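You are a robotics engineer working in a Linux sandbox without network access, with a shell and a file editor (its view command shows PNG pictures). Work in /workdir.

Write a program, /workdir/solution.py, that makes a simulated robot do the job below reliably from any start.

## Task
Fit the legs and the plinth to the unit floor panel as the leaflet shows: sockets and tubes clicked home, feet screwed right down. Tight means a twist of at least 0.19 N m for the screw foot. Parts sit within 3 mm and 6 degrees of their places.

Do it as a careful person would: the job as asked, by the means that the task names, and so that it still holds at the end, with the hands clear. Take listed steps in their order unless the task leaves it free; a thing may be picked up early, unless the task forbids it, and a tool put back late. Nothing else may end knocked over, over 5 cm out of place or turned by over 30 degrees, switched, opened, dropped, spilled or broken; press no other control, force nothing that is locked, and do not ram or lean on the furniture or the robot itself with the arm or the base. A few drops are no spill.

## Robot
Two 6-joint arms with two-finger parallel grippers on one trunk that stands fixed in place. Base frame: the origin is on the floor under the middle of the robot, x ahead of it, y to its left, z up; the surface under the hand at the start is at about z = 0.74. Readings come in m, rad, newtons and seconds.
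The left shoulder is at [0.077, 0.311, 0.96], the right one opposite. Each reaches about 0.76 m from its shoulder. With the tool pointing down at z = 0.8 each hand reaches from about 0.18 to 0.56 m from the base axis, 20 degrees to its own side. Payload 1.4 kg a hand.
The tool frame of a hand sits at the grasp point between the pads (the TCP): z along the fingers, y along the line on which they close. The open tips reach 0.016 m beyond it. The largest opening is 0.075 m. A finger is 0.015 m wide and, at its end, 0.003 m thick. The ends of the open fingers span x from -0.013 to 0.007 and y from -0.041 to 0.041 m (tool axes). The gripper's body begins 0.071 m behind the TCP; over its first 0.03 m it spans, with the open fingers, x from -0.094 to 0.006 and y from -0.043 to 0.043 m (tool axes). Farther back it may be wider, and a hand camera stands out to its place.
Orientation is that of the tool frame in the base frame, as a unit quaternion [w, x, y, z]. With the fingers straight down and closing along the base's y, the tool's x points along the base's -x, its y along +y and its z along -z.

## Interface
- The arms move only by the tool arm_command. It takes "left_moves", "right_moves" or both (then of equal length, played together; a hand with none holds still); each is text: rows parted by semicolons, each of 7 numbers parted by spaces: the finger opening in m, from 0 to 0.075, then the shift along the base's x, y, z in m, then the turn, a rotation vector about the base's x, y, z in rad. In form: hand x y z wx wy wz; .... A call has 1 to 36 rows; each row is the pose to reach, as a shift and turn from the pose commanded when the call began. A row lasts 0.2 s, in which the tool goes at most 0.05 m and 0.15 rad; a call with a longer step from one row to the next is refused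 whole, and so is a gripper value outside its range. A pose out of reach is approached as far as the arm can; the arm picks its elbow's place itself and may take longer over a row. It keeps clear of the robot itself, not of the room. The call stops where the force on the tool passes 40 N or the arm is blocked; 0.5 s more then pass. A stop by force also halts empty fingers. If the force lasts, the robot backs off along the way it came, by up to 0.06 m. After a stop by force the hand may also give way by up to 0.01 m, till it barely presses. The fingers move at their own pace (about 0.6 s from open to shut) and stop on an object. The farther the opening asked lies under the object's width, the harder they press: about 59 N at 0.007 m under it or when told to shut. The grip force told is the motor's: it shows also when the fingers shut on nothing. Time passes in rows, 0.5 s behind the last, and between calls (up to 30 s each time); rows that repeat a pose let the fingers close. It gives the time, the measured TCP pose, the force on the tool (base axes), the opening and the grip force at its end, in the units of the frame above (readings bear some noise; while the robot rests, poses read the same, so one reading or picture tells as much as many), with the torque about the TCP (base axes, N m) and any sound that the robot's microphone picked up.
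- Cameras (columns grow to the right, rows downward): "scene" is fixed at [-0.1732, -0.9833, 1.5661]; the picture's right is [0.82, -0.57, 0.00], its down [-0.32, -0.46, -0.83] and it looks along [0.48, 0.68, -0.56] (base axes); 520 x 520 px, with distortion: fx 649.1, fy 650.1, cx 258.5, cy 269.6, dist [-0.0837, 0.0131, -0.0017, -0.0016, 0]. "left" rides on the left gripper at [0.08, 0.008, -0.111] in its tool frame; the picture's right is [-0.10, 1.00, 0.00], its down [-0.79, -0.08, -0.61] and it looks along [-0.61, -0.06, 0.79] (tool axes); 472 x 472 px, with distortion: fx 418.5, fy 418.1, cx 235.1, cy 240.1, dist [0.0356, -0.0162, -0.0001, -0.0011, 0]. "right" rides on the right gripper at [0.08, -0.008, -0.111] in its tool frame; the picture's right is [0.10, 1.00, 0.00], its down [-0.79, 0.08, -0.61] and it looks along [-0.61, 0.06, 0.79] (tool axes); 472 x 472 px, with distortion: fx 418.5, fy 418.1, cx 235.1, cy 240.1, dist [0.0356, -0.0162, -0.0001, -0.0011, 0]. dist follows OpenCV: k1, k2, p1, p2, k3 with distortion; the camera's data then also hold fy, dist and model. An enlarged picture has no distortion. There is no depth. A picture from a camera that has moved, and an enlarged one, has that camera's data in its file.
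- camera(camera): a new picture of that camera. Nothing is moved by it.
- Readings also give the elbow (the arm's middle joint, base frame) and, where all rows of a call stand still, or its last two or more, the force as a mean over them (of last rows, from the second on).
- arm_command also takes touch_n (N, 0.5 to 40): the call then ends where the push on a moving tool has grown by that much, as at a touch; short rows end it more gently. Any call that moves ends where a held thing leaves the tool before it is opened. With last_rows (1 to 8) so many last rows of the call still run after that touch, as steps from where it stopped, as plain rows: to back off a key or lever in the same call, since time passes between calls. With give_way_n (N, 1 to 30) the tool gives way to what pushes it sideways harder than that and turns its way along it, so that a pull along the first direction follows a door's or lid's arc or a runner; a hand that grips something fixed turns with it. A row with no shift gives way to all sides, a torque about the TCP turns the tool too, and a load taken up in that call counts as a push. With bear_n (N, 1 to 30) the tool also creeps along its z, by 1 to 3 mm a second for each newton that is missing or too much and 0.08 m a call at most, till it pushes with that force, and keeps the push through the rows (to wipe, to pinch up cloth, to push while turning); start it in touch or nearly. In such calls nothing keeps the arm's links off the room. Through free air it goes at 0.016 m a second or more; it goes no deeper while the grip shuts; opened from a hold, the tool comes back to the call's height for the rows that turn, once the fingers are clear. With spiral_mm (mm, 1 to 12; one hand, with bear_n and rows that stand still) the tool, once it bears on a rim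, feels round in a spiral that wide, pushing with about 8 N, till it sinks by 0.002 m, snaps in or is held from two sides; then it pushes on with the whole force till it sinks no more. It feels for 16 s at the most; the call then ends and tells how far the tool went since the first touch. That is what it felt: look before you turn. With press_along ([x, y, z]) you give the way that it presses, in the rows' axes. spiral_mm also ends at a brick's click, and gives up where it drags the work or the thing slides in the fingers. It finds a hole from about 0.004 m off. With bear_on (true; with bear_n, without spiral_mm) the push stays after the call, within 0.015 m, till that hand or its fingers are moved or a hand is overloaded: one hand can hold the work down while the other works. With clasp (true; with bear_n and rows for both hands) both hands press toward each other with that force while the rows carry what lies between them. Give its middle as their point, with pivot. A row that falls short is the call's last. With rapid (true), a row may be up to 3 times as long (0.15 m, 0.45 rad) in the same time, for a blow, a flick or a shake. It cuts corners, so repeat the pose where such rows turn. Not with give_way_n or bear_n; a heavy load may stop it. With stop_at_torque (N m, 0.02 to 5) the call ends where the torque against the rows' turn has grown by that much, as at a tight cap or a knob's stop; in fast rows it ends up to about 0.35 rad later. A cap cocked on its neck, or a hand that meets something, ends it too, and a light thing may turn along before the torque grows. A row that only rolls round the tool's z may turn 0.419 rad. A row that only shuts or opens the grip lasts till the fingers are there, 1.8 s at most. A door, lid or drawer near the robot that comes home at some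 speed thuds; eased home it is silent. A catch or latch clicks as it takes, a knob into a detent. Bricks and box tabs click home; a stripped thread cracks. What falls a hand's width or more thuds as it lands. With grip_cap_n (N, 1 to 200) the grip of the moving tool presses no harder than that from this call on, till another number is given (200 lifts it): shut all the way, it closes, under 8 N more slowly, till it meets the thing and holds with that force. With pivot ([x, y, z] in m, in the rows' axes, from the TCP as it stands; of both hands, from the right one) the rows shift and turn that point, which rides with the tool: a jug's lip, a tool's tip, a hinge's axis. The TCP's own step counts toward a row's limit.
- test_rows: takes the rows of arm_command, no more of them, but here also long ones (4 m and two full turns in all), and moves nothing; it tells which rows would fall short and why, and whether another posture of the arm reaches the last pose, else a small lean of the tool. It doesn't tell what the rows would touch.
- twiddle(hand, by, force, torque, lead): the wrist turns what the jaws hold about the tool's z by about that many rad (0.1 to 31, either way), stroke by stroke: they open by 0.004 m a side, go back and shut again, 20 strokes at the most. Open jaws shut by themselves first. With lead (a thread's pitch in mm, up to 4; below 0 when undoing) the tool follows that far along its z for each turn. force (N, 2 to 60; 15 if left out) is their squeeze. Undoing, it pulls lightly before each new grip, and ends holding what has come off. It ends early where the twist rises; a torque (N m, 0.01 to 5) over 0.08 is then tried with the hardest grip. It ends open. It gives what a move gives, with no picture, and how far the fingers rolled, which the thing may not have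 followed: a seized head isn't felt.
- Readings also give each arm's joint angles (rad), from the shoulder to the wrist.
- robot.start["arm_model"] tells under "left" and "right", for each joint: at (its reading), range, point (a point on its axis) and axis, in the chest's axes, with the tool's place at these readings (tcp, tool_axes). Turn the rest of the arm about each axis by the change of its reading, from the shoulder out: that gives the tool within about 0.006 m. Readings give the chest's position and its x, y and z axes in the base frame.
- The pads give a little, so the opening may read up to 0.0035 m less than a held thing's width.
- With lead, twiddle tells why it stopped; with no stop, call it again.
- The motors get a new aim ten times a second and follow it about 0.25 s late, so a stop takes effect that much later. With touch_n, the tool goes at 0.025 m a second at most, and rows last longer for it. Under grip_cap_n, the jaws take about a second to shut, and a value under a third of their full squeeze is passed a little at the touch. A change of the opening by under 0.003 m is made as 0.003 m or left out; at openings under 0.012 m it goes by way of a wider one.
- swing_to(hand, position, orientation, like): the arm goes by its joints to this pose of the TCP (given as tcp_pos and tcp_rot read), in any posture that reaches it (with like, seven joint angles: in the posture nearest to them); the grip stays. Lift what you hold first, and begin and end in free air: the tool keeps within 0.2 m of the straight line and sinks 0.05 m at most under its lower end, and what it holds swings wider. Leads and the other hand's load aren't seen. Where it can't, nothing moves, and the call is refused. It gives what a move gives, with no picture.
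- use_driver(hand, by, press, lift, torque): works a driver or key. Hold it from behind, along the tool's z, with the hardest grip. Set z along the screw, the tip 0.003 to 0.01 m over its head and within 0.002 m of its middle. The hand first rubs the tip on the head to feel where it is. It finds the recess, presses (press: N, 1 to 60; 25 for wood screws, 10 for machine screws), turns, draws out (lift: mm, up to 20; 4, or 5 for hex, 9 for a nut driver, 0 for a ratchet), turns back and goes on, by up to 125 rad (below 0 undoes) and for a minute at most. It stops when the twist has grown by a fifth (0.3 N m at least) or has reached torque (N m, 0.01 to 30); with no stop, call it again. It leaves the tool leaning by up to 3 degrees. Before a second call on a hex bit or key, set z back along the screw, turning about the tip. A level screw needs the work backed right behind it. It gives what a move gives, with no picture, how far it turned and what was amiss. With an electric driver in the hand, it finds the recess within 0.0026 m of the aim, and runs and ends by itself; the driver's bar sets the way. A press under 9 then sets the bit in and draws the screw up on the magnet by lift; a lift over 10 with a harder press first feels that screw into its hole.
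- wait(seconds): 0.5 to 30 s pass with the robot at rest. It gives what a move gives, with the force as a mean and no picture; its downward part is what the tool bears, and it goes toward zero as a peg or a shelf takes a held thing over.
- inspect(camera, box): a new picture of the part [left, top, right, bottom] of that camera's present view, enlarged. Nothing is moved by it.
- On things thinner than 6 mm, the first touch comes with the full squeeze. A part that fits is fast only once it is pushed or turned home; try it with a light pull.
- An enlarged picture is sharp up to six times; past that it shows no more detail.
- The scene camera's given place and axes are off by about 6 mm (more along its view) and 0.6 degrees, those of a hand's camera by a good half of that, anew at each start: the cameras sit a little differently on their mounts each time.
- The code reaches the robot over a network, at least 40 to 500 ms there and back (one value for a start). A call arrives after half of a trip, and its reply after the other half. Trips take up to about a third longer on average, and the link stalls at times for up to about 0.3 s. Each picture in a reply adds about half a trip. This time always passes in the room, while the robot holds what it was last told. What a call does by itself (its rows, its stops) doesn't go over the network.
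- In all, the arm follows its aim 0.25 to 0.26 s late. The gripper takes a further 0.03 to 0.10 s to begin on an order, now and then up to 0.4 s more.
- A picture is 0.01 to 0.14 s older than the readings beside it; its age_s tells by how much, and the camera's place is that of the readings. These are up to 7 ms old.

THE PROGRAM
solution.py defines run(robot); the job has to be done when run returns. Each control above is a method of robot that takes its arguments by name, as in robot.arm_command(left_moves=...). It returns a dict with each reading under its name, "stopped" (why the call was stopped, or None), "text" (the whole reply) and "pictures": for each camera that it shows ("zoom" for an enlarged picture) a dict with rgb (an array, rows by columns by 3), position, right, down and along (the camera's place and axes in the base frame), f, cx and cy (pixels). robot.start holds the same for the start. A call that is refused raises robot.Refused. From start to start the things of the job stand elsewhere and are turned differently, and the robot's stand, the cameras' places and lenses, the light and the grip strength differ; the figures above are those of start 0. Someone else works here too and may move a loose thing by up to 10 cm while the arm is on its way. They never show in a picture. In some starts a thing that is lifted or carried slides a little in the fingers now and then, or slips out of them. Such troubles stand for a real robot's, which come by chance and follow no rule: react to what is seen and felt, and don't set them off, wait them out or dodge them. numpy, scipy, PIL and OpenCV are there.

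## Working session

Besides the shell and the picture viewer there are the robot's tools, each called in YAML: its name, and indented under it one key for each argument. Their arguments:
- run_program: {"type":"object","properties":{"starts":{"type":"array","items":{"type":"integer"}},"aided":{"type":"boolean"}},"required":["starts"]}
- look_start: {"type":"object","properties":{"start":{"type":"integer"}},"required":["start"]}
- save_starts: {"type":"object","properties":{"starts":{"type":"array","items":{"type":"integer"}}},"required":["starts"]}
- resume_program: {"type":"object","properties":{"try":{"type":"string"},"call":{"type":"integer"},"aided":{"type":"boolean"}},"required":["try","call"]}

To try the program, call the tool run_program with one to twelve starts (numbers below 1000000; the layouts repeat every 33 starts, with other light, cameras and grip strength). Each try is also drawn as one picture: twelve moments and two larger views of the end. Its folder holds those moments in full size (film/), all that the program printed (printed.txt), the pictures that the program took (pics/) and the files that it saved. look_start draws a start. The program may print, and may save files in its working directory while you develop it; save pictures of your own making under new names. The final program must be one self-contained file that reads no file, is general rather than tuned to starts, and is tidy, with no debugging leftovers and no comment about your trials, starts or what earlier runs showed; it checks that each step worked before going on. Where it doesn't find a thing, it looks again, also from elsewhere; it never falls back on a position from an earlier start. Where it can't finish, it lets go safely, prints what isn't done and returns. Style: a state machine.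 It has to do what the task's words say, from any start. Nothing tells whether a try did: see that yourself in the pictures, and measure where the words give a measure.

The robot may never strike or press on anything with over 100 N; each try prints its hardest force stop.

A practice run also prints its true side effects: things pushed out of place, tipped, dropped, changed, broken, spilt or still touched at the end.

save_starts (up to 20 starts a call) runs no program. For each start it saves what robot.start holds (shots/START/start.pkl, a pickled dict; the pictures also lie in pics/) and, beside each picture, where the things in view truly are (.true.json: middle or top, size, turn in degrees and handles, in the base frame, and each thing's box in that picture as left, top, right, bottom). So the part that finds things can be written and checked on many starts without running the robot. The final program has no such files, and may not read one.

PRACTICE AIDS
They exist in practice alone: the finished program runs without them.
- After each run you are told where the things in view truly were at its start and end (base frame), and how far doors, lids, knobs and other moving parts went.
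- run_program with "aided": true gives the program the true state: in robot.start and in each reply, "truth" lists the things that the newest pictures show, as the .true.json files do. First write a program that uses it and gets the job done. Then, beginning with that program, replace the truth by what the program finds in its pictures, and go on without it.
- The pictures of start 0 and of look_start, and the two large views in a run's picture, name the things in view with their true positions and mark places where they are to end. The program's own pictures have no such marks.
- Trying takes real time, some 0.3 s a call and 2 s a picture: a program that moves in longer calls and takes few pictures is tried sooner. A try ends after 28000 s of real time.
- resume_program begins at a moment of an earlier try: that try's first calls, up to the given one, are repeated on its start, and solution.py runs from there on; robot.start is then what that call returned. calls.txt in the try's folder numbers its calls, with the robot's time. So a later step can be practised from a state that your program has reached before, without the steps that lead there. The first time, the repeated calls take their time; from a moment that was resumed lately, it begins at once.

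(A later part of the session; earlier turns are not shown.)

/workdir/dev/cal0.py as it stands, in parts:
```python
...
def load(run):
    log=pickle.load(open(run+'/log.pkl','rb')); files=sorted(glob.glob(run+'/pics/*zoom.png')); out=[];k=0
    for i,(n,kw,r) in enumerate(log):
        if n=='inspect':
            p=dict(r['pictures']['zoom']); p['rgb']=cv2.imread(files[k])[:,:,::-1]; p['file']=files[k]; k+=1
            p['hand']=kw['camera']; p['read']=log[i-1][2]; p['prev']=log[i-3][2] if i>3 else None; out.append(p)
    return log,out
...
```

View /tmp/a.png

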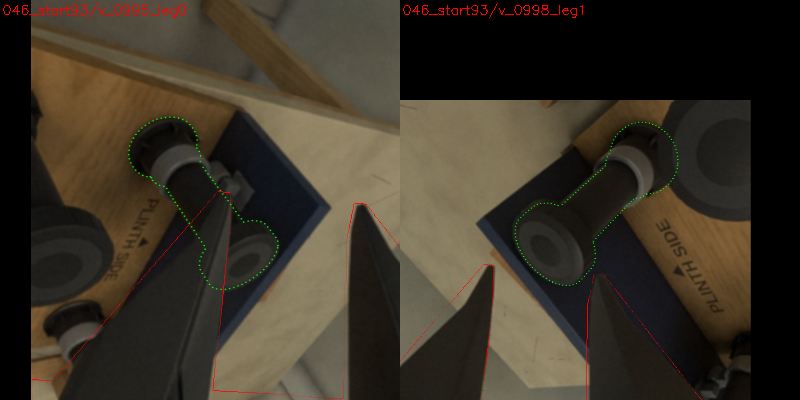

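```bash
cd /workdir && cat src/40_vision.py
```

```text
# ---------------------------------------------------------------- pictures

FINGER = np.array([(0.005, 0.0, 0.0165), (-0.011, 0.0, 0.0165), (0.005, 0.004, 0.0165), (-0.011, 0.004, 0.0165),
                   (0.008, 0.0, -0.071), (-0.066, 0.0, -0.071), (0.008, 0.028, -0.071), (-0.066, 0.028, -0.071)])
PALM = Piece((-94, 10), (-70, 70), (-101, -62)).corners


class View:
    """An undistorted picture with its camera's true pose; for a hand camera also what the hand hides."""

    def __init__(self, picture, arm=None, cast=0.3):
        self.rgb = cv2.GaussianBlur(np.ascontiguousarray(picture["rgb"][..., :3]), (0, 0), 0.7)
        self.focal, self.centre = picture["f"], np.array([picture["cx"], picture["cy"]])
        self.size = np.array(self.rgb.shape[1::-1])
        self.white = np.percentile(self.rgb[::4, ::4, :2].mean(-1), 90)
        self.pose, self.arm, self.cast = camera_pose(picture), arm, cast
        if arm:
            self.read = arm.solve(self.pose @ inverse(arm.given_mount))[0]
            self.lag, self.width = arm.lag.copy(), arm.width
            self.aim()

    def aim(self):
        self.tool = self.arm.forward(self.arm.true(self.read, self.lag))
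        self.pose = self.tool @ self.arm.mount

    def project(self, points):
        seen = (points - origin(self.pose)) @ self.pose[:3, :3]
        return self.centre + self.focal * seen[..., :2] / np.maximum(seen[..., 2:], 0.01)

    def ground(self, pixels, height):
        rays = np.c_[(pixels - self.centre) / self.focal, np.ones(len(pixels))] @ self.pose[:3, :3].T
        return origin(self.pose) + rays * (height - self.pose[2, 3]) / np.minimum(rays[:, 2:], -0.01)

    def sample(self, pixels, image=None, outside=0):
        image, pixels = self.rgb if image is None else image, pixels.astype(np.float32)
        return cv2.remap(image, pixels[..., 0], pixels[..., 1], cv2.INTER_LINEAR, borderValue=outside)

    def tones(self, rgb):
        """Brightness (the table has about 1) and warmth (the table has about 0, wood 0.45) of colours."""
        rgb = rgb.astype(np.float32)
        return (rgb[..., 0] + rgb[..., 1]) / (2 * self.white), np.log((rgb[..., 0] + 3) / (rgb[..., 2] + 3)) - self.cast

    def evidence(self, rgb, tone):
        """From 1 for colours of that tone to -1 for others."""
        light, warmth = self.tones(rgb)
        if tone == "navy":
            return np.clip(np.minimum(8 * (-0.42 - warmth), 8 * (0.6 - light)), -1, 1)
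        if tone == "black":
            return np.clip(np.minimum(8 * (0.47 - light), 10 * np.minimum(0.2 - warmth, warmth + 0.5)), -1, 1)
        table = np.median(np.append(warmth[(light > 0.6) & (np.abs(warmth) < 0.2)], 0))
        return np.clip(np.minimum(20 * np.minimum(table - 0.07 - warmth, warmth + 0.55), 10 * (light - 0.3)), -1, 1)

    def paint(self, mask, corners):
        hull = cv2.convexHull(np.clip(self.project(corners), -2e4, 2e4).astype(np.float32))
        cv2.fillConvexPoly(mask, np.round(hull * 16).astype(np.int32), 255, shift=4)

    def silhouette(self, things):
        mask = np.zeros(self.rgb.shape[:2], np.uint8)
        for thing in things:
            if (thing.middle - origin(self.pose)) @ axis_of(self.pose, "z") > 0.03:
                for piece in thing.kind.pieces:
                    self.paint(mask, place(thing.pose, piece.corners))
        return mask

    def hidden(self, things=(), margin=4):
        """Where the hand, or one of the things, covers the picture."""
        mask = self.silhouette(things)
        if self.arm:
            finger = FINGER + (0, self.width / 2, 0)
            for corners in (finger, finger * (1, -1, 1), PALM):
                self.paint(mask, place(self.tool, corners))
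        return cv2.dilate(mask, np.ones((2 * margin + 1,) * 2, np.uint8))

    def would_show(self, pose, points, things):
        """Which points a picture like this one would show from another camera pose, with the things in the way."""
        pixels = self.project(place(self.pose @ inverse(pose), points))
        free = self.sample(pixels[None], self.hidden(margin=12), 255)[0] == 0
        free &= np.all((pixels > 15) & (pixels < self.size - 15), 1)
        lines = points[free, None] + np.linspace(0.05, 0.6, 24)[:, None] * (origin(pose) - points[free, None])
        for thing in things:
            local = place(inverse(thing.pose), lines.reshape(-1, 3)).reshape(lines.shape)
            clear = np.min([piece.distance(local) for piece in thing.kind.pieces], 0).min(1) > 0.008
            free[free], lines = clear, lines[clear]
        return free

    def outline(self, kind, pose, spacing=4):
        """Points (thing's frame) on the silhouette, their outward normals in the picture, and the edges' tones."""
        if kind.tone == "wood":
            return self.board_outline(kind, pose)
        if len(kind.looks) > 1:
            lines = [self.outline(part, pose) for part in kind.looks] + [self.folds(kind.pieces[0], pose)]
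            return [np.concatenate(column) for column in zip(*lines)]
        points, normals = [], []
        for piece in kind.pieces:
            pixels = self.project(place(pose, piece.corners))
            ring = cv2.convexHull(pixels.astype(np.float32), clockwise=False, returnPoints=False)[:, 0]
            ring = np.append(ring, ring[0])
            sides = np.diff(pixels[ring], axis=0)
            run = np.append(0, np.cumsum(norm(sides)))
            marks = np.arange(spacing / 2, run[-1], max(spacing, run[-1] / 160))
            points.append(np.array([np.interp(marks, run, column) for column in piece.corners[ring].T]).T)
            sides = sides[np.searchsorted(run, marks) - 1]
            normals.append(sides[:, ::-1] * (1, -1) / norm(sides)[:, None])
        points, normals = np.vstack(points), np.vstack(normals)
        beside = self.project(place(pose, points)) + 2.5 * normals
        free = self.sample(beside[None], self.silhouette([Thing(kind, pose)]), 255)[0] == 0
        return points[free], normals[free], np.full(free.sum(), kind.tone)

    def folds(self, box, pose):
        """The same for the upright edge between two faces of a box, if both are in sight."""
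        eye = place(inverse(pose), origin(self.pose)[None])[0] - box.centre
        count = 40 * np.all(np.abs(eye[:2]) > box.half[:2] + 0.02)
        points = box.centre + box.half * (np.sign(eye) * (1, 1, 0) + np.outer(np.linspace(-0.95, 0.95, count), UP))
        along = self.project(place(pose, points + 1e-3 * UP)) - self.project(place(pose, points))
        return points, unit(along[:, ::-1] * (1, -1)), np.full(count, "fold")

    def board_outline(self, kind, pose):
        """The top edges of a wooden board, and the rims of the panel's holes."""
        half, eye = kind.pieces[0].half, place(inverse(pose), origin(self.pose)[None])[0]
        points, along, outward, tones = [], [], [], []
        for axis, sign in itertools.product((0, 1), (1, -1)):
            out, run = sign * np.eye(3)[axis], np.eye(3)[1 - axis]
            beyond = eye @ out - half[axis]
            banded = kind is PANEL and out[1] > 0
            if banded or not 0 < beyond < 0.03:
                points += list(out * half + np.linspace(-0.96, 0.96, 40)[:, None] * run * half)
                along, outward = along + [run] * 40, outward + [out] * 40
                tones += ["crease" if banded or beyond > 0 else "wood"] * 40
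        for hole, angle in itertools.product(HOLES if kind is PANEL else (), np.arange(20) * np.pi / 10):
            spoke = np.array([np.cos(angle), np.sin(angle), 0])
            points.append(hole + HOLE_RADIUS * spoke)
            along, outward, tones = along + [np.cross(UP, spoke)], outward + [-spoke], tones + ["hole"]
        points = np.array(points)
        pixels, ahead, outside = (self.project(place(pose, points + 1e-4 * np.array(step))) for step in (0, along, outward))
        normals = (ahead - pixels)[:, ::-1] * (1, -1)
        normals *= (np.sign(np.sum((outside - pixels) * normals, 1)) / (norm(normals) + 1e-12))[:, None]
        return points, normals, np.array(tones)

    def edges(self, pixels, normals, tones, reach, hidden):
        """How far along each normal an edge of that tone lies, and whether there is one within reach."""
        pitch = max(0.5, reach / 20)
        steps = pitch * np.arange(-int(reach / pitch) - 7, int(reach / pitch) + 8)
        lines = pixels[:, None] + steps[:, None] * normals[:, None]
        light, warmth = self.tones(self.sample(lines))
        covered = self.sample(lines, hidden, 255) > 0
        tint = light * (1 - np.exp(-warmth))
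        light_in, warm_in, light_out, warm_out = light[:, :-12], warmth[:, :-12], light[:, 12:], warmth[:, 12:]
        dark_in, navy_out = (light_in < 0.5) & (warm_in < 0.15), (warm_out < warm_in - 0.2) & (warm_out < -0.4)
        styles = [(["black"], -light / 0.04, dark_in & (light_out > 1.3 * light_in)),
                  (["black"], tint / 0.06, dark_in & (warm_in > -0.5) & navy_out),
                  (["wood"], tint / 0.04, (warm_in > 0.25) & (warm_out < warm_in - 0.15) & (light_out > 0.4)),
                  (["crease", "hole"] if reach <= 8 else ["crease"], light / 0.05, warm_in > 0.25),
                  (["grey"], -tint / 0.015, (warm_in < -0.07) & (warm_in > -0.55) & (warm_out > warm_in + 0.07)),
                  (["grey"], light / 0.04, (warm_in < 0) & (warm_out < warm_in - 0.08) & (warm_out < -0.3)),
                  (["navy"], -light / 0.05, (warm_in < -0.1) & (light_in < 0.6)
                   & ((warm_out > warm_in + 0.12) | (light_out > 1.5 * light_in + 0.1))),
                  (["navy"], -warmth / 0.12, (warm_in < -0.25) & (warm_out > warm_in + 0.2) & (light_out < light_in + 0.1))]
        for sign in (1, -1):
            shade = sign * np.log(light + 0.05) / 0.1
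            styles += [(["pale"], shade, (warm_in < 0.1) & (warm_in > -0.5)), (["fold"], shade, np.maximum(warm_in, warm_out) < 0.1)]
        score = np.zeros(light_in.shape)
        for names, signal, likely in styles:
            score = np.maximum(score, (signal[:, 4:-8] - signal[:, 8:-4]) * likely * np.isin(tones, names)[:, None])
        score[covered[:, :-12] | covered[:, 12:] | covered[:, 6:-6]] = 0
        steps, rows = steps[6:-6], np.arange(len(pixels))
        best = np.argmax(score * np.exp(-0.5 * (steps / reach) ** 2), 1).clip(1, len(steps) - 2)
        before, peak, after = score[rows, best - 1], score[rows, best], score[rows, best + 1]
        fine = np.clip(0.5 * (before - after) / np.minimum(before - 2 * peak + after, -1e-9), -1, 1)
        offsets = steps[best] + pitch * fine
        return offsets, (peak > 1) & (np.abs(offsets) < reach), ~covered[:, len(steps) // 2 + 6]


class Fit:
    """The pose at which a thing's outline lies on the edges in some views.

    spread: how far the start pose may be off, as shifts along and turns about the base's axes at the pivot.
    share: how much of the outline in sight lies on edges. doubt: the covariance of the pivot's place.
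    """

    def __init__(self, views, kind, start, spread, reaches=(12, 6, 3, 2), others=(), pivot=None):
        pivot = Thing(kind, start).middle if pivot is None else pivot
        spread, twist = np.array(spread, float), np.zeros(6)
        masks = [view.hidden(others) for view in views]
        self.pose, self.matched, self.share, self.information = start, 0, 0.0, np.zeros((6, 6))
        for reach in reaches:
            slopes, misses, shown = [np.zeros((0, 6))], [np.zeros(0)], 0
            for view, mask in zip(views, masks):
                points, normals, tones = view.outline(kind, self.pose)
                if len(points):
                    points = place(self.pose, points)
                    offsets, found, visible = view.edges(view.project(points), normals, tones, reach, mask)
                    slopes.append(self.slopes(view, points, normals, pivot + twist[:3])[found])
                    misses.append(offsets[found])
                    shown += visible.sum()
            slopes, misses, step = np.vstack(slopes) * spread, np.concatenate(misses), np.zeros(6)
            scale = 0.3 + reach / 6
            for _ in range(4):
                weights = 0.25 / (scale ** 2 + (misses - slopes @ step) ** 2)
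                normal = slopes.T @ (slopes * weights[:, None])
                step = np.linalg.solve(normal + np.eye(6), slopes.T @ (weights * misses) - twist / (spread + 1e-12))
            self.pose = twisted(self.pose, step * spread, pivot + twist[:3])
            twist += step * spread
            self.matched = int(np.sum(np.abs(misses - slopes @ step) < 1.2))
            self.share, self.shown = self.matched / max(shown, 20), shown
            self.information = normal / (np.outer(spread, spread) + 1e-24)
            self.doubt = (np.linalg.inv(normal + np.eye(6)) * np.outer(spread, spread))[:3, :3]

    @staticmethod
    def slopes(view, points, normals, pivot):
        """How far the points move along their normals in the picture, for each part of a twist."""
        seen = (points - origin(view.pose)) @ view.pose[:3, :3]
        push = np.c_[normals, -np.sum(normals * seen[:, :2], 1) / seen[:, 2]] * view.focal / seen[:, 2:]
        push = push @ view.pose[:3, :3].T
        return np.c_[push, np.cross(points - pivot, push)]


def best_fit(views, kind, start, spread, others=(), pivot=None):
    """A Fit from close by, unless one from farther off explains clearly more of the pictures."""
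    near = Fit(views, kind, start, spread, (8, 4, 2, 2), others, pivot)
    far = [Fit(views, kind, start, 2.5 * np.array(spread), reaches + (16, 10, 6, 3, 2), others, pivot)
           for reaches in ((24,), (48, 36, 24))]
    return max([near] + far, key=lambda fit: fit.matched + 10 * (fit is near))


class Map:
    """A raster at some height over the table, onto which views are laid as if all they show lay at that height."""

    def __init__(self, cell, height, middle=(0.53, 0.0), half=(0.38, 0.8)):
        self.cell, self.height = cell, height
        self.xs, self.ys = (middle[k] + cell * np.arange(-round(half[k] / cell), round(half[k] / cell) + 1) for k in (0, 1))
        self.points = np.stack(np.meshgrid(self.xs, self.ys, height, indexing="ij"), -1)[:, :, 0]

    def lay(self, view, things=()):
        """The colours, and what is in sight."""
        pixels = view.project(self.points)
        return view.sample(pixels), view.sample(pixels, view.hidden(things), 255) == 0

    def shadow(self, view, things):
        """What the things cover, seen from the view."""
        mask, eye = np.zeros(self.points.shape[:2], np.uint8), origin(view.pose)
        for thing in things:
            for piece in thing.kind.pieces:
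                rays = place(thing.pose, piece.corners) - eye
                cells = (eye + rays * (self.height - eye[2]) / np.minimum(rays[:, 2:], -0.01) - self.points[0, 0]) / self.cell
                hull = cv2.convexHull(np.ascontiguousarray(cells[:, 1::-1], np.float32))
                cv2.fillConvexPoly(mask, np.round(hull * 16).astype(np.int32), 1, shift=4)
        return mask

    def match(self, evidence, half, turns):
        """Score and pose of the rectangle that has most evidence inside and least around it."""
        count = int((norm(half) + 0.02) / self.cell)
        x, y = np.meshgrid(*[self.cell * np.arange(-count, count + 1)] * 2, indexing="ij")
        best = (-np.inf, None)
        for turn in turns:
            beyond = np.maximum(np.abs(x * np.cos(turn) + y * np.sin(turn)) - half[0],
                                np.abs(y * np.cos(turn) - x * np.sin(turn)) - half[1])
            inside, rim = beyond < 0, (beyond > 0) & (beyond < 0.015)
            stencil = (0.7 * inside / inside.sum() - 0.3 * rim / rim.sum()).astype(np.float32)
            scores = cv2.filter2D(evidence.astype(np.float32), -1, stencil, borderType=cv2.BORDER_CONSTANT)
            i, j = np.unravel_index(np.argmax(scores), scores.shape)
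            if scores[i, j] > best[0]:
                best = (scores[i, j], shift(self.xs[i], self.ys[j]) @ spin("z", turn))
        return best

    def wood(self, views, things=()):
        """From 1 where the views show wood to -1 where they show bare table."""
        total, count = 0.0, 0.01
        for view in views:
            rgb, seen = self.lay(view, things)
            light, warmth = view.tones(rgb)
            telling = seen & (light > 0.35) & (warmth > -0.12)
            total, count = total + telling * np.clip((warmth - 0.22) * 8, -1, 1), count + telling
        return total / count


def colour_cast(views):
    """How warm the bare table looks to the camera of these views."""
    table, tones = Map(0.008, TABLE, (0.5, 0), (0.16, 0.5)), []
    for view in views:
        rgb, seen = table.lay(view)
        light, warmth = view.tones(rgb)
        tones.append(warmth[seen & (light > 0.55)] + view.cast)
    tones = np.concatenate(tones)
    levels = np.arange(-0.3, 0.9, 0.01)
    near = [np.mean(np.abs(tones[:, None] - levels - above) < within, 0) for above, within in ((0, 0.04), (0.47, 0.12))]
    return float(levels[np.argmax(near[0] * (near[1] + 0.02))])
```

```bash
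cd /workdir && for d in runs/046*; do echo $d; grep -E -A1 "  eyes |peck" $d/trace.txt | grep -E "eyes|TRUE|peck" | sed -e 's/.*pins off/off/' -e 's/.*TRUE short navy plinth/   T/' -e 's/panel.*//' -e 's/.*peck/      peck/' | paste -sd' ' | sed 's/ off/\noff/g' | head -3 | cut -c1-220; done
```

```text
runs/046_start69
      peck aim [0. 0.] at [-0.4  0.4] sunk -0.1000 [-4.   2.2  4. ]       peck aim [0. 0.] at [-0.6 -0.6] sunk 6.3000 [-0.1  1.1  2.3]       peck aim [0. 0.] at [-1.8  0.8] sunk 8.1000 [-0.3 -0.6  2.4]       peck aim [0.
off [[0.9, 10.1, 14.4], [0.5, 9.6, 13.5]]    T [-1.6  8.7 28. ] yaw -1 tilt 0 
off [[-1.3, 3.6, 7.7], [-1.8, 3.8, 8.1]]    T [-3.4  2.6 23. ] yaw 0 tilt 1        peck 0 [0. 0.] [[0.2, -2.8, -11.9], [-0.3, -2.7, -12.1]] [ True  True]
runs/046_start70
      peck aim [0. 0.] at [-4.9  1.9] sunk -0.9000 [ 6.1 -0.8 10.4]       peck aim [0. 0.] at [-0.9 -1.4] sunk 9.4000 [-3.5 -2.5  4.4]       peck aim [0. 0.] at [-0.4  0.8] sunk 9.4000 [ 1.1 -0.1  2.7]       peck aim [0.
off [[1.8, 10.2, 6.4], [1.5, 12.0, 14.2]]    T [ 1.1 15.8 25. ] yaw -1 tilt 2 
off [[-7.2, 4.2, 6.3], [-7.4, -0.8, 13.4]]    T [ 0.5  3.7 21. ] yaw -1 tilt 1        peck 0 [0. 0.] [[0.6, -4.0, -11.1], [0.4, -3.6, -9.1]] [ True  True]
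runs/046_start74
      peck aim [0. 0.] at [-1.7 -3.2] sunk -2.4000 [5.  4.4 9.9]       peck aim [0. 0.] at [-2.6  0.7] sunk -1.3000 [-1.5 -0.9  6.2]       peck aim [0. 0.] at [-0.1  0.6] sunk 9.6000 [ 4.9 -3.2  5.9]       peck aim [0. 0
off [[-4.3, 13.6, 11.5], [-1.8, 14.1, 13.7]]    T [-1.9 11.6 27. ] yaw 0 tilt 1 
off [[0.5, -0.8, 6.0], [3.0, 1.2, 6.8]]    T [-0.7 -0.3 19. ] yaw 0 tilt 0        peck 0 [0. 0.] [[0.2, -2.3, -12.6], [2.7, -2.4, -12.8]] [ True  True]
runs/046_start78
      peck aim [0. 0.] at [-1.2  0.1] sunk 8.9000 [ 0.7 -0.8  2.5]       peck aim [0. 0.] at [-0.1 -0.1] sunk 9.1000 [1.3 0.6 2.9]       peck aim [0. 0.] at [0.5 0.7] sunk 9.0000 [-0.4 -0.6  1.5]       peck aim [0. 0.] a
off [[1.5, 13.0, 13.7], [-0.0, 13.4, 12.7]]    T [-0.9 12.8 27. ] yaw 0 tilt 0 
off [[-1.7, 12.6, 14.8], [-3.2, 11.3, 15.7]]    T [-2.9 12.5 27. ] yaw 0 tilt 1 
runs/046_start81
      peck aim [0. 0.] at [-0.9  0.1] sunk 8.0000 [ 0.4 -0.2  2. ]       peck aim [0. 0.] at [-0.5 -0.4] sunk 8.9000 [-0.1 -0.3  1.7]       peck aim [0. 0.] at [-0.6  0.1] sunk 9.6000 [1.7 0.3 2.5]       peck aim [0. 0.]
off [[-5.1, 12.7, 13.7], [-3.6, 11.3, 17.1]]    T [ 2.  10.7 29. ] yaw 0 tilt 1 
off [[4.5, 1.0, 7.2], [6.0, 1.4, 6.9]]    T [ 8.  -0.3 22. ] yaw 0 tilt 1        peck 0 [0. 0.] [[-1.2, -2.5, -11.7], [0.3, -2.2, -12.8]] [ True  True]
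runs/046_start85
      peck aim [0. 0.] at [-0.1 -0. ] sunk 7.5000 [-0.9 -0.2  2. ]       peck aim [0. 0.] at [-4.4 -2.2] sunk -0.8000 [3.9 1.4 8.2]       peck aim [0. 0.] at [-1.   0.8] sunk 8.5000 [0.1 0.1 2.8]       peck aim [0. 0.] a
runs/046_start89
      peck aim [0. 0.] at [-0.3 -0.1] sunk 9.6000 [4.  0.8 6. ]       peck aim [0. 0.] at [ 2.1 -0.4] sunk -1.2000 [-0.3 -0.3  9.1]       peck aim [-1.   0.5] at [-4.2  0.1] sunk -0.7000 [-2.8 -0.2  6.6]       peck aim [
off [[-2.3, 15.2, 14.5], [0.1, 10.4, 16.6]]    T [ 2.6 11.7 30. ] yaw -2 tilt 0 
off [[-2.8, 1.5, 7.6], [-0.5, 1.3, 5.0]]    T [ 4.   0.6 21. ] yaw -1 tilt 1        peck 0 [0. 0.] [[-0.8, -1.9, -13.0], [1.5, -1.9, -13.9]] [ True  True]
runs/046_start91
      peck aim [0. 0.] at [-1.2  0.6] sunk 8.6000 [0.2 0.  3. ]       peck aim [0. 0.] at [-0.5 -1.5] sunk 9.7000 [0.7 0.2 1.3]       peck aim [0. 0.] at [-0.4 -1.6] sunk 7.3000 [0.9 0.3 2.3]       peck aim [0. 0.] at [-
off [[5.9, 13.5, 14.5], [0.6, 13.7, 10.4]]    T [-1.  12.7 26. ] yaw 0 tilt 1 
off [[-2.9, 3.5, 1.7], [-8.2, 2.2, 5.2]]    T [-8.   1.7 20. ] yaw 0 tilt 0        peck 0 [0. 0.] [[-3.1, -0.1, -6.6], [-8.5, -1.7, 1.6]] [ True False]       peck 1 [0. 0.] [[5.6, -1.6, -16.1], [0.4, -0.3, -13.4]] [ True
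runs/046_start92
      peck aim [0. 0.] at [-0.5  1.7] sunk 8.0000 [ 0.5 -0.2  2.8]       peck aim [0. 0.] at [ 0.3 -0.5] sunk 6.4000 [0.3 0.  2.4]       peck aim [0. 0.] at [0.1 0.2] sunk 8.4000 [-0.7 -1.1  1.9]       peck aim [0. 0.] a
off [[-0.3, 11.1, 10.7], [-0.5, 13.3, 15.7]]    T [ 3.4 13.2 27. ] yaw 0 tilt 1 
off [[-0.9, 7.7, 10.3], [-1.2, 0.3, 7.6]]    T [ 4.1  4.2 22. ] yaw -1 tilt 1        peck 0 [0. 0.] [[0.5, -1.6, -12.7], [-0.1, -1.6, -13.3]] [ True  True]
runs/046_start93
      peck aim [0. 0.] at [ 1.2 -0.5] sunk 7.7000 [ 0.2 -0.2  2.6]       peck aim [0. 0.] at [-0.1  0.3] sunk 7.9000 [-0.3 -0.7  1.4]       peck aim [0. 0.] at [-0.5  0.5] sunk 9.1000 [-0.3  1.1  2. ]       peck aim [0. 
off [[4.3, 7.9, 13.4], [3.3, 7.7, 15.4]]    T [ 0.1  7.  28. ] yaw 0 tilt 1 
off [[0.6, 5.1, 5.2], [-0.5, 5.5, 4.2]]    T [-3.6  3.7 20. ] yaw 0 tilt 0        peck 0 [0. 0.] [[-9.9, 1.6, -10.6], [-11.0, 1.5, -16.4]] [False False]       peck 0 [0. 0.] [[-2.3, -0.6, -13.7], [-3.4, 0.4, -15.6]] [ Tr
runs/046_start95
      peck aim [0. 0.] at [-1.4  0.3] sunk 8.1000 [0.5 0.4 2.3]       peck aim [0. 0.] at [-0.8 -0. ] sunk 7.9000 [0.  0.9 1.6]       peck aim [0. 0.] at [0.4 0.3] sunk 6.3000 [ 0.3 -0.9  2.3]       peck aim [0. 0.] at [
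off [[-3.8, 11.1, 14.4], [-2.7, 10.5, 13.6]]    T [ 0.2  9.5 29. ] yaw -1 tilt 1 
off [[5.5, 5.5, 12.7], [6.6, 3.7, 8.7]]    T [ 5.1  3.  24. ] yaw -1 tilt 1        peck 0 [0. 0.] [[-1.3, 0.7, -11.6], [-0.2, -0.4, -13.4]] [ True  True]
runs/046_start98
      peck aim [0. 0.] at [ 0.1 -0.5] sunk 7.4000 [-0.2 -0.8  3. ]       peck aim [0. 0.] at [-0.1 -0.5] sunk 7.0000 [0.1 0.8 2.7]       peck aim [0. 0.] at [-0.6 -1.5] sunk 7.1000 [-0.2  0.9  2.4]       peck aim [0. 0.]
off [[-2.4, 13.2, 16.5], [-5.0, 16.3, 17.1]]    T [-0.3 13.8 30. ] yaw 1 tilt 0 
off [[-2.4, 3.7, 4.6], [-5.0, -1.6, 7.0]]    T [ 0.1  1.8 21. ] yaw 0 tilt 0        peck 0 [0. 0.] [[0.3, -1.1, -10.9], [-2.3, -1.1, -6.2]] [ True  True]
```

```bash
cd /workdir && grep -E "SETBACK|  !" runs/046_start78/trace.txt | grep -v "snap\|click" | cut -c1-200 | head -20; grep -c "out of reach" runs/046*/trace.txt
```

```text
[631 1186s]   ! arm_command stopped in row 7 (right hand): the torque grew by the amount asked; the commanded pose is now the measured one | stopped in row 7 (right hand): the torque grew by the amoun
[916 1842s]   ! arm_command None | right hand out of reach, approached as far as the arm can: row 23 (row 23: the arm can't take that pose from this posture; short by 0.015 m and 0.035 rad)
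[919 1849s]   ! arm_command None | right hand out of reach, approached as far as the arm can: row 8 (row 8: joint 4 at its end (1 is at the shoulder); short by 0.028 m and 0.052 rad)
[920 1849s] SETBACK hang_plinth the plinth has shifted in the fingers
[923 1857s] SETBACK hang_plinth no place to look from
[926 1890s] SETBACK hang_plinth no place to look from
[1021 2095s] SETBACK hang_plinth no free way for the right arm
[1076 2221s] SETBACK nudge_plinth the plinth is not at its seat
[1188 2435s] SETBACK check_plinth the plinth is not at its seat with its pins in the eyes
runs/046_start69/trace.txt:1
runs/046_start70/trace.txt:0
runs/046_start74/trace.txt:2
runs/046_start78/trace.txt:2
runs/046_start81/trace.txt:0
runs/046_start85/trace.txt:1
runs/046_start89/trace.txt:0
runs/046_start91/trace.txt:0
runs/046_start92/trace.txt:6
runs/046_start93/trace.txt:0
runs/046_start95/trace.txt:2
runs/046_start98/trace.txt:2
```

```bash
cd /workdir && grep -h "out of reach" runs/046*/trace.txt | sed 's/.*can: //' | cut -c1-150; python3 dev/jl.py 046_start78 910 927 right | cut -c1-170; cat dev/jl.py; python3 - <<'E'
import pickle
s=pickle.load(open('/workdir/shots/1/start.pkl','rb')) if __import__('os').path.exists('/workdir/shots/1/start.pkl') else None
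print([ (j['range']) for j in s['arm_model']['right']['joints']] if s and 'joints' in s['arm_model']['right'] else s['arm_model']['right'])
E
```

```text
row 1 (row 1: the arm can't take that pose from this posture; short by 0.0 m and 0.07 rad)
row 1 (row 1: the arm can't take that pose from this posture; short by 0.0 m and 0.052 rad)
row 1 (row 1: the arm can't take that pose from this posture; short by 0.0 m and 0.052 rad)
row 23 (row 23: the arm can't take that pose from this posture; short by 0.015 m and 0.035 rad)
row 8 (row 8: joint 4 at its end (1 is at the shoulder); short by 0.028 m and 0.052 rad)
row 6 (row 6: joint 4 at its end (1 is at the shoulder); short by 0.009 m and 0.0 rad)
row 20 (row 20: joint 4 at its end (1 is at the shoulder); short by 0.004 m and 0.017 rad)
row 1 (row 1: the arm can't take that pose from this posture; short by 0.0 m and 0.052 rad)
row 1 (row 1: the arm can't take that pose from this posture; short by 0.0 m and 0.052 rad)
row 1 (row 1: the arm can't take that pose from this posture; short by 0.0 m and 0.052 rad)
row 1 (row 1: the arm can't take that pose from this posture; short by 0.0 m and 0.052 rad)
row 1 (row 1: the arm can't take that pose from this posture; short by 0.0 m and 0.052 rad)
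row 25 (row 25: the arm would meet the robot's body; short by 0.011 m and 0.052 rad)
row 1 (row 1: the arm can't take that pose from this posture; short by 0.0 m and 0.07 rad)
row 1 (row 1: the arm can't take that pose from this posture; short by 0.0 m and 0.052 rad)
row 1 (row 1: the arm can't take that pose from this posture; short by 0.0 m and 0.052 rad)
916 [ 0.604 -0.592  0.     1.042  1.25   0.806  0.867] [ 0.056 -0.133  1.375] [0.2, -0.6, 4.5] [-0.025  0.431 -0.048  0.252 -0.347  0.383]
917 [ 0.583 -0.744  0.     1.257  1.342  0.84   0.681] [ 0.047 -0.151  1.314] [-1.1, -0.2, 3.4] [-0.005 -0.018 -0.067 -0.157 -0.036 -0.047]
919 [ 1.756 -0.545  0.     0.834  1.55   2.049  0.846] [ 0.085 -0.177  1.347] [-1.2, -1.8, 2.8] [ 0.331  0.045 -0.373 -0.405  0.289 -0.243]
922 [1.241 0.183 0.    1.986 0.614 2.105 1.389] [0.228 0.044 0.904] [-0.4, 0.4, 2.2] [ 0.137  0.215 -0.456 -0.669  0.396 -0.816]
925 [1.216 0.257 0.    2.068 0.452 2.105 1.213] [0.237 0.037 0.863] [-1.5, 0.1, 2.7] [ 0.006 -0.008 -0.042 -0.099 -0.008  0.151]
# jl.py run_start from to hand: joint readings
import pickle,sys,numpy as np,re
np.set_printoptions(precision=3,suppress=True,linewidth=200)
L=pickle.load(open(f'/workdir/runs/{sys.argv[1]}/log.pkl','rb'))
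n0=int(re.match(r'\[(\d+)',open(f'/workdir/runs/{sys.argv[1]}/trace.txt').readlines()[-1]).group(1))-len(L)
h=sys.argv[4]
for i in range(int(sys.argv[2]),int(sys.argv[3])+1):
    name,kw,d=L[i-1-n0]
    if h+'_moves' in kw: print(i,np.array(d[h+'_joint angles']),np.array(d[h+'_tcp_pos']),d[h+'_force'],np.array(kw[h+'_moves'].split(';')[-1].split(),float)[1:])
{'at': [0.2611, 0.20874, 0.0, 1.6907, 1.2425, 1.55736, 0.25604], 'range': [[-2.58309, 3.01942], [-1.53589, 2.05949], [0.0, 0.0], [0.03491, 3.05433], [-1.53589, 1.53589], [0.03491, 3.10669], [-2.05949, 2.05949]], 'point': [[0.06, -0.3, -0.0409], [0.0793, -0.2948, 0.0], [0.0793, -0.2948, 0.0], [0.1322, -0.2807, 0.2583], [0.3749, -0.2158, 0.236], [0.413, -0.2057, 0.162], [0.3748, -0.2154, 0.1267]], 'axis': [[0.0, 0.0, 1.0], [-0.2582, 0.9661, 0.0], [0.0, 0.0, 0.0], [-0.2582, 0.9661, 0.0], [-0.2582, 0.9661, 0.0], [-0.9661, -0.2582, 0.0003], [-0.0037, 0.0128, -0.9999]], 'slides': [False, False, False, False, False, False, False], 'tcp': [0.3303, -0.2139, -0.0041], 'tool_axes': [[-1.0, -0.0052, 0.0037], [-0.0051, 0.9999, 0.0128], [-0.0037, 0.0128, -0.9999]]}
```

```bash
cd /workdir && grep -B2 -A2 "out of reach" runs/046_start92/trace.txt | cut -c1-130 | head -50; cat src/75_screwing.py
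```

```text
[282 489s]   shut 0.0312 [ 0.8 -0.1 -0.2  0.5  2.3 -2.1] [ -4.5 -12.    2.6]
[285 492s]   in hand [-0.5 -3.5  0.6 -8.3  2.8  3.8] 59 0.8800
[286 497s]   ! arm_command None | right hand out of reach, approached as far as the arm can: row 20 (row 20: joint 4 at its end (1
[287 497s]   in hand [-0.1 -0.1 -0.  -1.6  0.   0.1] 64 0.9600
[289 504s]   down [ -1.7  -3.4   1.7 -20.2  14.4   6.4] [-1.1 -2.5  3.4]
--
[563 1031s]   reach [ 0.3 -0.6  1.4  4.6 -4.5  0.9]
[565 1038s]   stroke 133 of 0 False [-0.03 -0.04  0.14] [-4.5  3.4  0.9]
[566 1040s]   ! arm_command None | right hand out of reach, approached as far as the arm can: row 1 (row 1: the arm can't take tha
[570 1052s]   stroke 132 of 133 False [-0.49  0.34  0.18] [-3.1  4.2 -0.2]
[571 1054s]   ! arm_command None | right hand out of reach, approached as far as the arm can: row 1 (row 1: the arm can't take tha
[576 1068s]   stroke 131 of 264 False [-0.72  0.87  0.19] [-2.3  1.5  0.2]
[577 1069s]   ! arm_command None | right hand out of reach, approached as far as the arm can: row 1 (row 1: the arm can't take tha
[583 1084s]   stroke 131 of 395 False [-0.67  0.62  0.16] [-0.9  1.   0.3]
[584 1085s]   ! arm_command None | right hand out of reach, approached as far as the arm can: row 1 (row 1: the arm can't take tha
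[589 1099s]   stroke 131 of 527 False [-0.83  0.78  0.18] [ 0.5  0.  -0.1]
[593 1112s]   stroke 132 of 658 False [-0.42  0.51  0.16] [ 2.5 -3.   0.5]
--
[613 1160s]   check [-0.12  0.21  0.45] 29.9000 False
[614 1162s]   check [-0.12  0.19  0.47] 31.0000 True
[615 1163s]   ! arm_command None | right hand out of reach, approached as far as the arm can: row 1 (row 1: the arm can't take tha
[622 1175s]   find_panel 3 [  3.8  -3.6   0.    0.    0.  -30.5] [np.float64(1.0), np.float64(0.96)]
[623 1175s]   TRUE screw foot [ 0.4 -0.3  0.2] yaw -86 tilt 0 panel [0.438, 0.052] -92.0000
# ---------------------------------------------------------------- screwing a foot down

TIGHT = 0.19
WRIST_FRICTION = 0.17


def plan_strokes(rig, foot):
    """The arm, the grip and the number of steps of YAWS by which it can turn the foot clockwise from there."""
    grips = GRIPS[FOOT][0]
    styles = np.flatnonzero(lean_of(grips[0] @ spin("x", np.pi)) < 46 * DEG)
    able = Station(rig.arms, foot, rig.obstacles(foot), "rest").taking[..., styles] < 2.0
    runs = np.cumprod([np.roll(able, k, 1) for k in range(20)], 0).sum(0) - 1
    merit = np.log(np.maximum(runs, 0.01)) - 2 * lean_of(grips[0, styles] @ spin("x", np.pi)) ** 2
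    hand, turn, style = np.unravel_index(np.argmax(merit), merit.shape)
    if runs[hand, turn, style] < 1:
        raise Setback("the foot cannot be reached for turning")
    return rig.arms[hand], grips[turn, styles[style]], runs[hand, turn, style] * 10 * DEG


def swivel(rig, arm, part, grip, start, end, pace, **options):
    """Takes the hand round the part's axis. Returns the angle reached, and whether the twist stopped it."""
    angles = np.linspace(start, end, int(abs(end - start) / pace) + 2)[1:]
    reply = rig.move({arm: arm.solve(part.pose @ spin("z", angles) @ grip)[0]}, **options)
    if "crack" in reply["text"]:
        print("a thread cracked")
    reached = end + wrapped(heading(inverse(part.pose) @ arm.tool @ inverse(grip)) - end)
    return reached, bool(reply["stopped"])


def try_twist(rig, arm, foot, grip, start):
    """Leans on the foot by small turns, for as long as it offers resistance. Returns the angle reached."""
    angle = start
    for ahead in np.arange(2, 20, 1.5):
        angle = swivel(rig, arm, foot, grip, angle, start - ahead * DEG, 2 * DEG)[0]
        foot.home = arm.torque[2] > WRIST_FRICTION + 1.5 * TIGHT
        say("  check", arm.torque, round(-angle / DEG, 1), foot.home)  # dev
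        if foot.home or ahead > 3 and arm.torque[2] < WRIST_FRICTION + 0.02:
            break
    return angle


def turn_on(rig, arm, foot, grip, stroke):
    """One stroke with the foot held, slow toward the end of the thread. Returns the angle reached."""
    free, angle = 2 * np.pi * (THREAD_LENGTH / THREAD_PITCH - 0.12) - foot.turned, 0.0
    while angle > 10 * DEG - stroke and not foot.home:
        fast = free + angle > 10 * DEG
        end, pace, limit = (min(stroke, free), 7 * DEG, 0.5) if fast else (min(stroke, 12 * DEG - angle), 2.5 * DEG, 0.25)
        before, (angle, stopped) = angle, swivel(rig, arm, foot, grip, angle, -end, pace, stop_at_torque=limit)
        say("  stroke", round(-angle / DEG), "of", round(foot.turned / DEG), stopped, arm.torque, ((origin(arm.tool @ inverse(grip)) - origin(foot.pose)) * 1e3).round(1))  # dev
        if stopped or arm.torque[2] > WRIST_FRICTION + 0.05:
            angle = try_twist(rig, arm, foot, grip, angle)
        if angle > before - DEG:
            break
    return angle


def screw_down(rig, foot):
    """Turns the foot stroke by stroke until it resists with more than the twist asked for. Returns the arm used."""
    arm, grip, stroke = plan_strokes(rig, foot)
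    say("  strokes", arm.name, round(stroke / DEG), "tilt", round(lean_of(grip @ spin("x", np.pi)) / DEG))  # dev
    arm.opening = OPEN
    rig.travel(arm, arm.solve(way_out(foot.pose @ grip, LIFT)[1])[0])
    view, tube = rig.look(arm), rig.fitted(TUBE, foot.seat[1])[0]
    fit = best_fit([view], FOOT, foot.pose, [0.003, 0.003, 0.0007, 0.002, 0.002, 0],
                   [thing for thing in rig.obstacles(foot, tube) if thing.kind.tone == "black"])
    say("  foot", (between(foot.pose, fit.pose) * 1e3).round(1), fit.matched, round(fit.share, 2))  # dev
    keep("foot", view, [Thing(FOOT, fit.pose)])  # dev
    if fit.share > 0.45:
        rig.place_panel(moved(rig.panel.pose, origin(fit.pose) - origin(foot.pose)))
    reach_for(rig, arm, foot.pose @ grip)
    while not foot.home:
        rig.settle(arm, foot.pose @ grip, 0.0025)
        arm.push = np.zeros(6)
        rig.set_jaws({arm: 0.0})
        if arm.width < 0.02:
            rig.things.remove(foot)
            let_go(rig, arm, OPEN, LIFT)
            raise Setback("the foot is not in its tube", tube.middle)
        if abs(arm.width - 0.0535) > 0.004 or foot.turned > 4 * np.pi * THREAD_LENGTH / THREAD_PITCH:
            let_go(rig, arm, OPEN, LIFT)
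            raise Setback("the foot does not screw down")
        arm.push = np.r_[-3 * UP, np.cross(origin(foot.pose) - origin(arm.tool), -3 * UP)]
        angle = turn_on(rig, arm, foot, grip, stroke - 6 * DEG)
        foot.turned -= angle
        left = max(THREAD_LENGTH - THREAD_PITCH * foot.turned / (2 * np.pi), 0) * (not foot.home)
        foot.pose[2, 3] = rig.seat(*foot.seat)[2, 3] + left
        rig.set_jaws({arm: OPEN})
        arm.push = None
        if not foot.home:
            swivel(rig, arm, foot, grip, angle, 0.0, 7 * DEG)
    rig.slide(arm, *way_out(arm.tool, LIFT))
    return arm
```

```bash
cd /workdir && python3 - <<'E'
import pickle,numpy as np
for run,n in (('78',916),('78',919),('92',286)):
    L=pickle.load(open(f'runs/046_start{run}/log.pkl','rb'))
    name,kw,d=L[n-1]
    rows=kw['right_moves'].split(';')
    prev=[x for x in L[:n-1] if 'right_tcp_pos' in x[2]][-1][2]
    print(len(rows), d['text'].split('\n')[0][:300], d['clock']-L[n-2][2].get('clock',0), np.array(d['right_tcp_pos'])-prev['right_tcp_pos'], rows[-1], d['right_joint angles'])
for run in ('85','95'):
    L=pickle.load(open(f'runs/046_start{run}/log.pkl','rb'))
    for i,(name,kw,d) in enumerate(L):
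        if 'out of reach' in d['text']:
            h='right' if 'right_moves' in kw else 'left'
            print(run,i+1,len(kw[h+'_moves'].split(';')),d['text'].split('\n')[0][55:200],d[h+'_joint angles'],d[h+'_tcp_pos'])
E
```

```text
36 clock: 1842.2 8.5 [-0.2     0.2489  0.353 ]  0.04410 -0.02492 0.43124 -0.04771 0.25246 -0.34689 0.38341 [0.604, -0.592, 0.0, 1.042, 1.25, 0.806, 0.867]
30 clock: 1848.6 1848.6 [ 0.0378 -0.0261  0.0324]  0.04410 0.33079 0.04465 -0.37251 -0.40495 0.28882 -0.24282 [1.756, -0.545, 0.0, 0.834, 1.55, 2.049, 0.846]
29 clock: 497.3 497.3 [-0.0053 -0.5983  0.1471]  0.00000 -0.01463 -0.61195 -0.01141 -1.56326 0.57662 -0.11068 [0.429, 0.262, 0.0, 1.737, 1.503, 1.965, -0.635]
85 878 8  [0.435, 0.927, 0.0, 0.67, 1.531, 1.124, -1.408] [0.476, 0.0703, 0.929]
95 367 30  [1.901, -0.281, 0.0, 2.416, 1.351, 2.119, 1.944] [0.0697, -0.1686, 0.9044]
95 910 1  [0.321, 0.461, 0.0, 1.642, 1.072, 1.562, 1.325] [0.3881, -0.1447, 0.8844]
```

```bash
cd /workdir && cat dev/ed.py; grep -n '"stopped"' src/*; sed -n 40,189p src/72_fitting.py
```

```text
def sub(f,a,b):
    f='/workdir/src/'+f if '/' not in f else f
    s=open(f).read(); assert s.count(a)==1,(f,s.count(a),a); open(f,'w').write(s.replace(a,b))
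def cut(f,a,b,new):
    f='/workdir/src/'+f if '/' not in f else f
    s=open(f).read(); i=s.index(a); j=s.index(b,i) if b else len(s); open(f,'w').write(s[:i]+new+s[j:])
src/20_arm.py:180:        unknown = reply["stopped"] or "out of reach" in reply["text"] or "bear_n" in options
src/20_arm.py:183:        if reply["stopped"]:
src/60_rig.py:82:            if not self.move({arm: np.vstack([path[:-1], goal - np.outer((0.45, 0.15, 0), last_step)])}, hold)["stopped"]:
src/75_screwing.py:27:    return reached, bool(reply["stopped"])

    @property
    def sunk(self):
        return self.mouth[2] - self.tip[2]

    @property
    def clicked(self):
        return self.rig.clicks > self.clicks_before

    def tool_at(self, height, spot=None):
        """The tool pose with the load upright and its tip so high over the mouth, or over another spot."""
        pose = self.rig.seat(self.kind, self.hole) @ self.turn
        pose[:3, 3] = np.append(self.mouth[:2] if spot is None else spot, self.mouth[2] + height)
        return pose @ inverse(self.part.pose @ self.end)

    def believe(self, mouth, doubt):
        """Weighs a new measure of the mouth against the ones before; one that is far off counts less."""
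        news = mouth - self.mouth
        doubt = doubt * max(1.0, news @ np.linalg.solve(self.doubt + doubt, news) / 8)
        gain = self.doubt @ np.linalg.inv(self.doubt + doubt)
        self.mouth, self.doubt = self.mouth + gain @ news, self.doubt - gain @ self.doubt + np.eye(3) * 0.0003 ** 2

    def sight(self, views):
        """Measures the way from the load's tip to the mouth in views from one place. Returns whether the seat showed.

        The watcher's views also tell where the panel lies and how the load leans.
        """
        rig, arm, tip, aside = self.rig, self.arm, self.tip, views[0].arm is self.watcher
        load, leeway = Thing(self.kind, arm.tool @ self.part.pose), [0.003, 0.003, 0.002, 0.002, 0.002, 0.008]
        around = [hand_as_thing(arm)] * aside + [thing for thing in rig.things if thing.kind.tone in ("black", "grey")
                                                 and (thing.kind is CLIP or thing not in rig.fitted(hole=self.hole))]
        if aside:
            panel = best_fit(views[:1], PANEL, rig.panel.pose, leeway, around + rig.fitted() + [load], self.modelled_mouth())
            say("  panel", (between(rig.panel.pose, panel.pose) * 1e3).round(1), panel.matched, round(panel.share, 2))  # dev
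            if panel.share > 0.5 and panel.matched > 70:
                rig.place_panel(panel.pose)
        base, mouth = rig.panel, self.modelled_mouth()
        if self.kind is not SOCKET:
            base = Thing(CUP if self.kind is TUBE else POST, rig.seat(SOCKET, self.hole))
        seat = best_fit(views, base.kind, base.pose, leeway, around + [load], mouth)
        held = best_fit(views, self.kind, load.pose, [0.003] * 3 + [0.015] * 3, around + [base] * (base is not rig.panel), tip)
        seen_tip, seen_mouth = origin(held.pose @ self.end), place(seat.pose @ inverse(base.pose), mouth[None])[0]
        before = self.mouth  # dev
        shows = seat.share > 0.4 and seat.matched > 11
        if shows and held.share > 0.3:
            ray = unit(tip - origin(views[0].pose))
            self.believe(tip + seen_mouth - seen_tip,
                         seat.doubt + held.doubt + np.eye(3) * 0.0004 ** 2 + np.outer(ray, ray) * 0.005 ** 2)
            if aside:
                self.part.pose = inverse(arm.tool) @ moved(held.pose, tip - seen_tip)
        say("  sight", "side" if aside else "own ", "seat", seat.matched, round(seat.share, 2), "held", held.matched, round(held.share, 2), (between(load.pose, held.pose)[3:] / DEG).round(1), "meas", ((tip + seen_mouth - seen_tip - before) * 1e3).round(1), "upd", ((self.mouth - before) * 1e3).round(1), "sd", (np.sqrt(np.diag(self.doubt)) * 1e3).round(1))  # dev
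        for view in views: keep(("side" if aside else "own") + str(views.index(view)), view, [Thing(base.kind, seat.pose), Thing(self.kind, held.pose)])  # dev
        return shows

    def watch(self):
        return bool(self.watcher) and self.sight([self.rig.look(self.watcher), self.rig.look(self.watcher, self.tip)])

    def post_watcher(self):
        """Takes the other hand to where it sees tip and mouth across the holder's line of sight, and is not in the way."""
        rig, arm, watcher = self.rig, self.arm, self.rig.other(self.arm)
        watcher.opening = OPEN
        tools = np.array([arm.tool, self.tool_at(-self.depth), way_out(self.tool_at(HOVER), 0)[1]])
        things = rig.things + [arm_as_thing(arm, joints) for joints in arm.solve(tools)[0]]
        postures = viewpoints(watcher, self.mouth, (0.22, 0.48), things, 5000, (0.0, -0.22), 0.012)
        cameras = watcher.forward(postures) @ watcher.mount
        sights = self.mouth - origin(cameras)
        merits = (norm(np.cross(unit(sights), unit(self.mouth - origin(arm.tool @ arm.mount)))) - 1.5 * norm(sights)
                  - 4 * (unit(sights)[:, 2] + 0.6) ** 2)
        rings = place(YAWS[::4], np.array([(0.016, 0, 0), (0.028, 0, 0.012), (0.02, 0, -0.015)])).reshape(-1, 3)
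        points = np.vstack([self.mouth + rings, self.tip + rings, place(rig.panel.pose, 1.4 * HOLES)])
        solid = [hand_as_thing(arm)] + [thing for thing in rig.things if thing.kind in (TUBE, FOOT, PLINTH)
                                        and thing not in rig.fitted(hole=self.hole)]
        best = sorted(np.argsort(-merits)[:60], key=lambda k: -merits[k]
                      - 2 * rig.latest[watcher.name].would_show(cameras[k], points, solid).mean())
        for joints in postures[best[:3]]:
            if rig.can_travel(watcher, joints):
                rig.travel(watcher, joints, alone=False)
                self.watcher = watcher
                return

    def aloft(self):
        """Joint angles that hold the load over its seat, so that both can be seen."""
        joints, room = self.arm.solve(np.array([self.tool_at(height) for height in (0.022, 0.017, 0.012)]))
        return joints[np.argmax(np.minimum(room, 0.02))]

    def feel_in(self):
        """Looks, dabs the load on the rim and slides it there toward the hole, over and over, until it sinks in."""
        rig, arm, search = self.rig, self.arm, Search(0.0013)
        rig.travel(arm, self.aloft())
        self.post_watcher()
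        for _ in range(8):
            own = sight_load(rig, arm)
            if not any([self.watch(), self.sight([own])]):
                raise Setback("the panel is not where it was")
            aim = search.best(self.mouth[:2], self.doubt[:2, :2])
            rig.slide(arm, self.tool_at(HOVER, aim), step=0.006)
            say("  hover", ((self.tip[:2] - aim) * 1e3).round(1), arm.lag.round(1))  # dev
            arm.push = np.zeros(6)
            for slid in range(3):
                rig.slide(arm, self.tool_at(-0.008 - 0.001 * slid, aim), step=0.004)
                if 0.002 < self.sunk < 0.006:
                    self.watch()
                say("  peck" if not slid else "  slide", "aim", ((aim - self.mouth[:2]) * 1e3).round(1), "at", ((self.tip - self.mouth)[:2] * 1e3).round(1), "sunk", round(self.sunk * 1e3, 1), arm.force)  # dev
                if self.clicked or self.sunk > 0.0045 and norm((self.tip - self.mouth)[:2]) < 0.01:
                    return
                if self.sunk > 0.0045:
                    break
                if self.sunk < 0.0018:
                    self.believe(self.tip, np.diag([1.0, 1.0, 0.001]) ** 2)
                    search.misses.append(self.tip[:2])
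                wish = search.best(self.mouth[:2], self.doubt[:2, :2])
                aim = aim + wish - self.tip[:2] + 0.0015 * unit(wish - self.tip[:2])
            rig.slide(arm, self.tool_at(HOVER, self.tip[:2]), step=0.005, hold=0)
            arm.push = None
            rig.slide(arm, arm.forward(self.aloft()))
        raise Setback(f"the {self.kind.name} did not go in")

    def press(self, tool, force):
        """Pushes the load straight down."""
        arm = self.arm
        arm.push = np.r_[-force * UP, np.cross(origin(tool @ self.part.pose) - origin(tool), -force * UP)]
        self.rig.move({arm: arm.solve(tool)[0]})
        say("  press", force, "sunk", round(self.sunk * 1e3, 1), "lean", round(lean_of(arm.tool @ arm.load.pose) / DEG, 1), arm.force)  # dev

    def send_home(self):
        """Lowers the load, presses it until it clicks if it is one that does, and lets go; a foot is left on its thread."""
        rig, arm, part, spot = self.rig, self.arm, self.part, self.tip[:2]
        short = THREAD_LENGTH * (self.kind is FOOT)
        rig.park(rig.other(arm))
        if self.kind in (CLIP, FOOT):
            rig.slide(arm, self.tool_at(short - self.depth - 0.004, spot), step=0.008)
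            say("  lowered", round((self.sunk - self.depth + short) * 1e3, 1), arm.force)  # dev
            seated = self.sunk > 0.93 * (self.depth - short) - 0.002
        else:
            tool = self.tool_at(-self.depth, spot)
            rig.slide(arm, tool, step=0.005)
            for force in (10, 16, 21, 25, 29, 33):
                if not self.clicked:
                    self.press(tool, force)
            self.press(tool, 0)
            seated = self.clicked
        if not seated:
            rig.slide(arm, self.tool_at(HOVER, spot), step=0.008)
            raise Setback(f"the {self.kind.name} did not go home")
        seat = rig.seat(self.kind, self.hole)
        part.pose = moved(seat @ spin("z", heading(inverse(seat) @ arm.tool @ part.pose)), short * UP)
        part.seat, part.home = (self.kind, self.hole), self.kind is not FOOT
        rig.things.append(part)
        let_go(rig, arm, opening_for(arm.held_width), LIFT if self.kind is FOOT else self.depth + HOVER)
        verdict(rig, arm, part)  # dev
```

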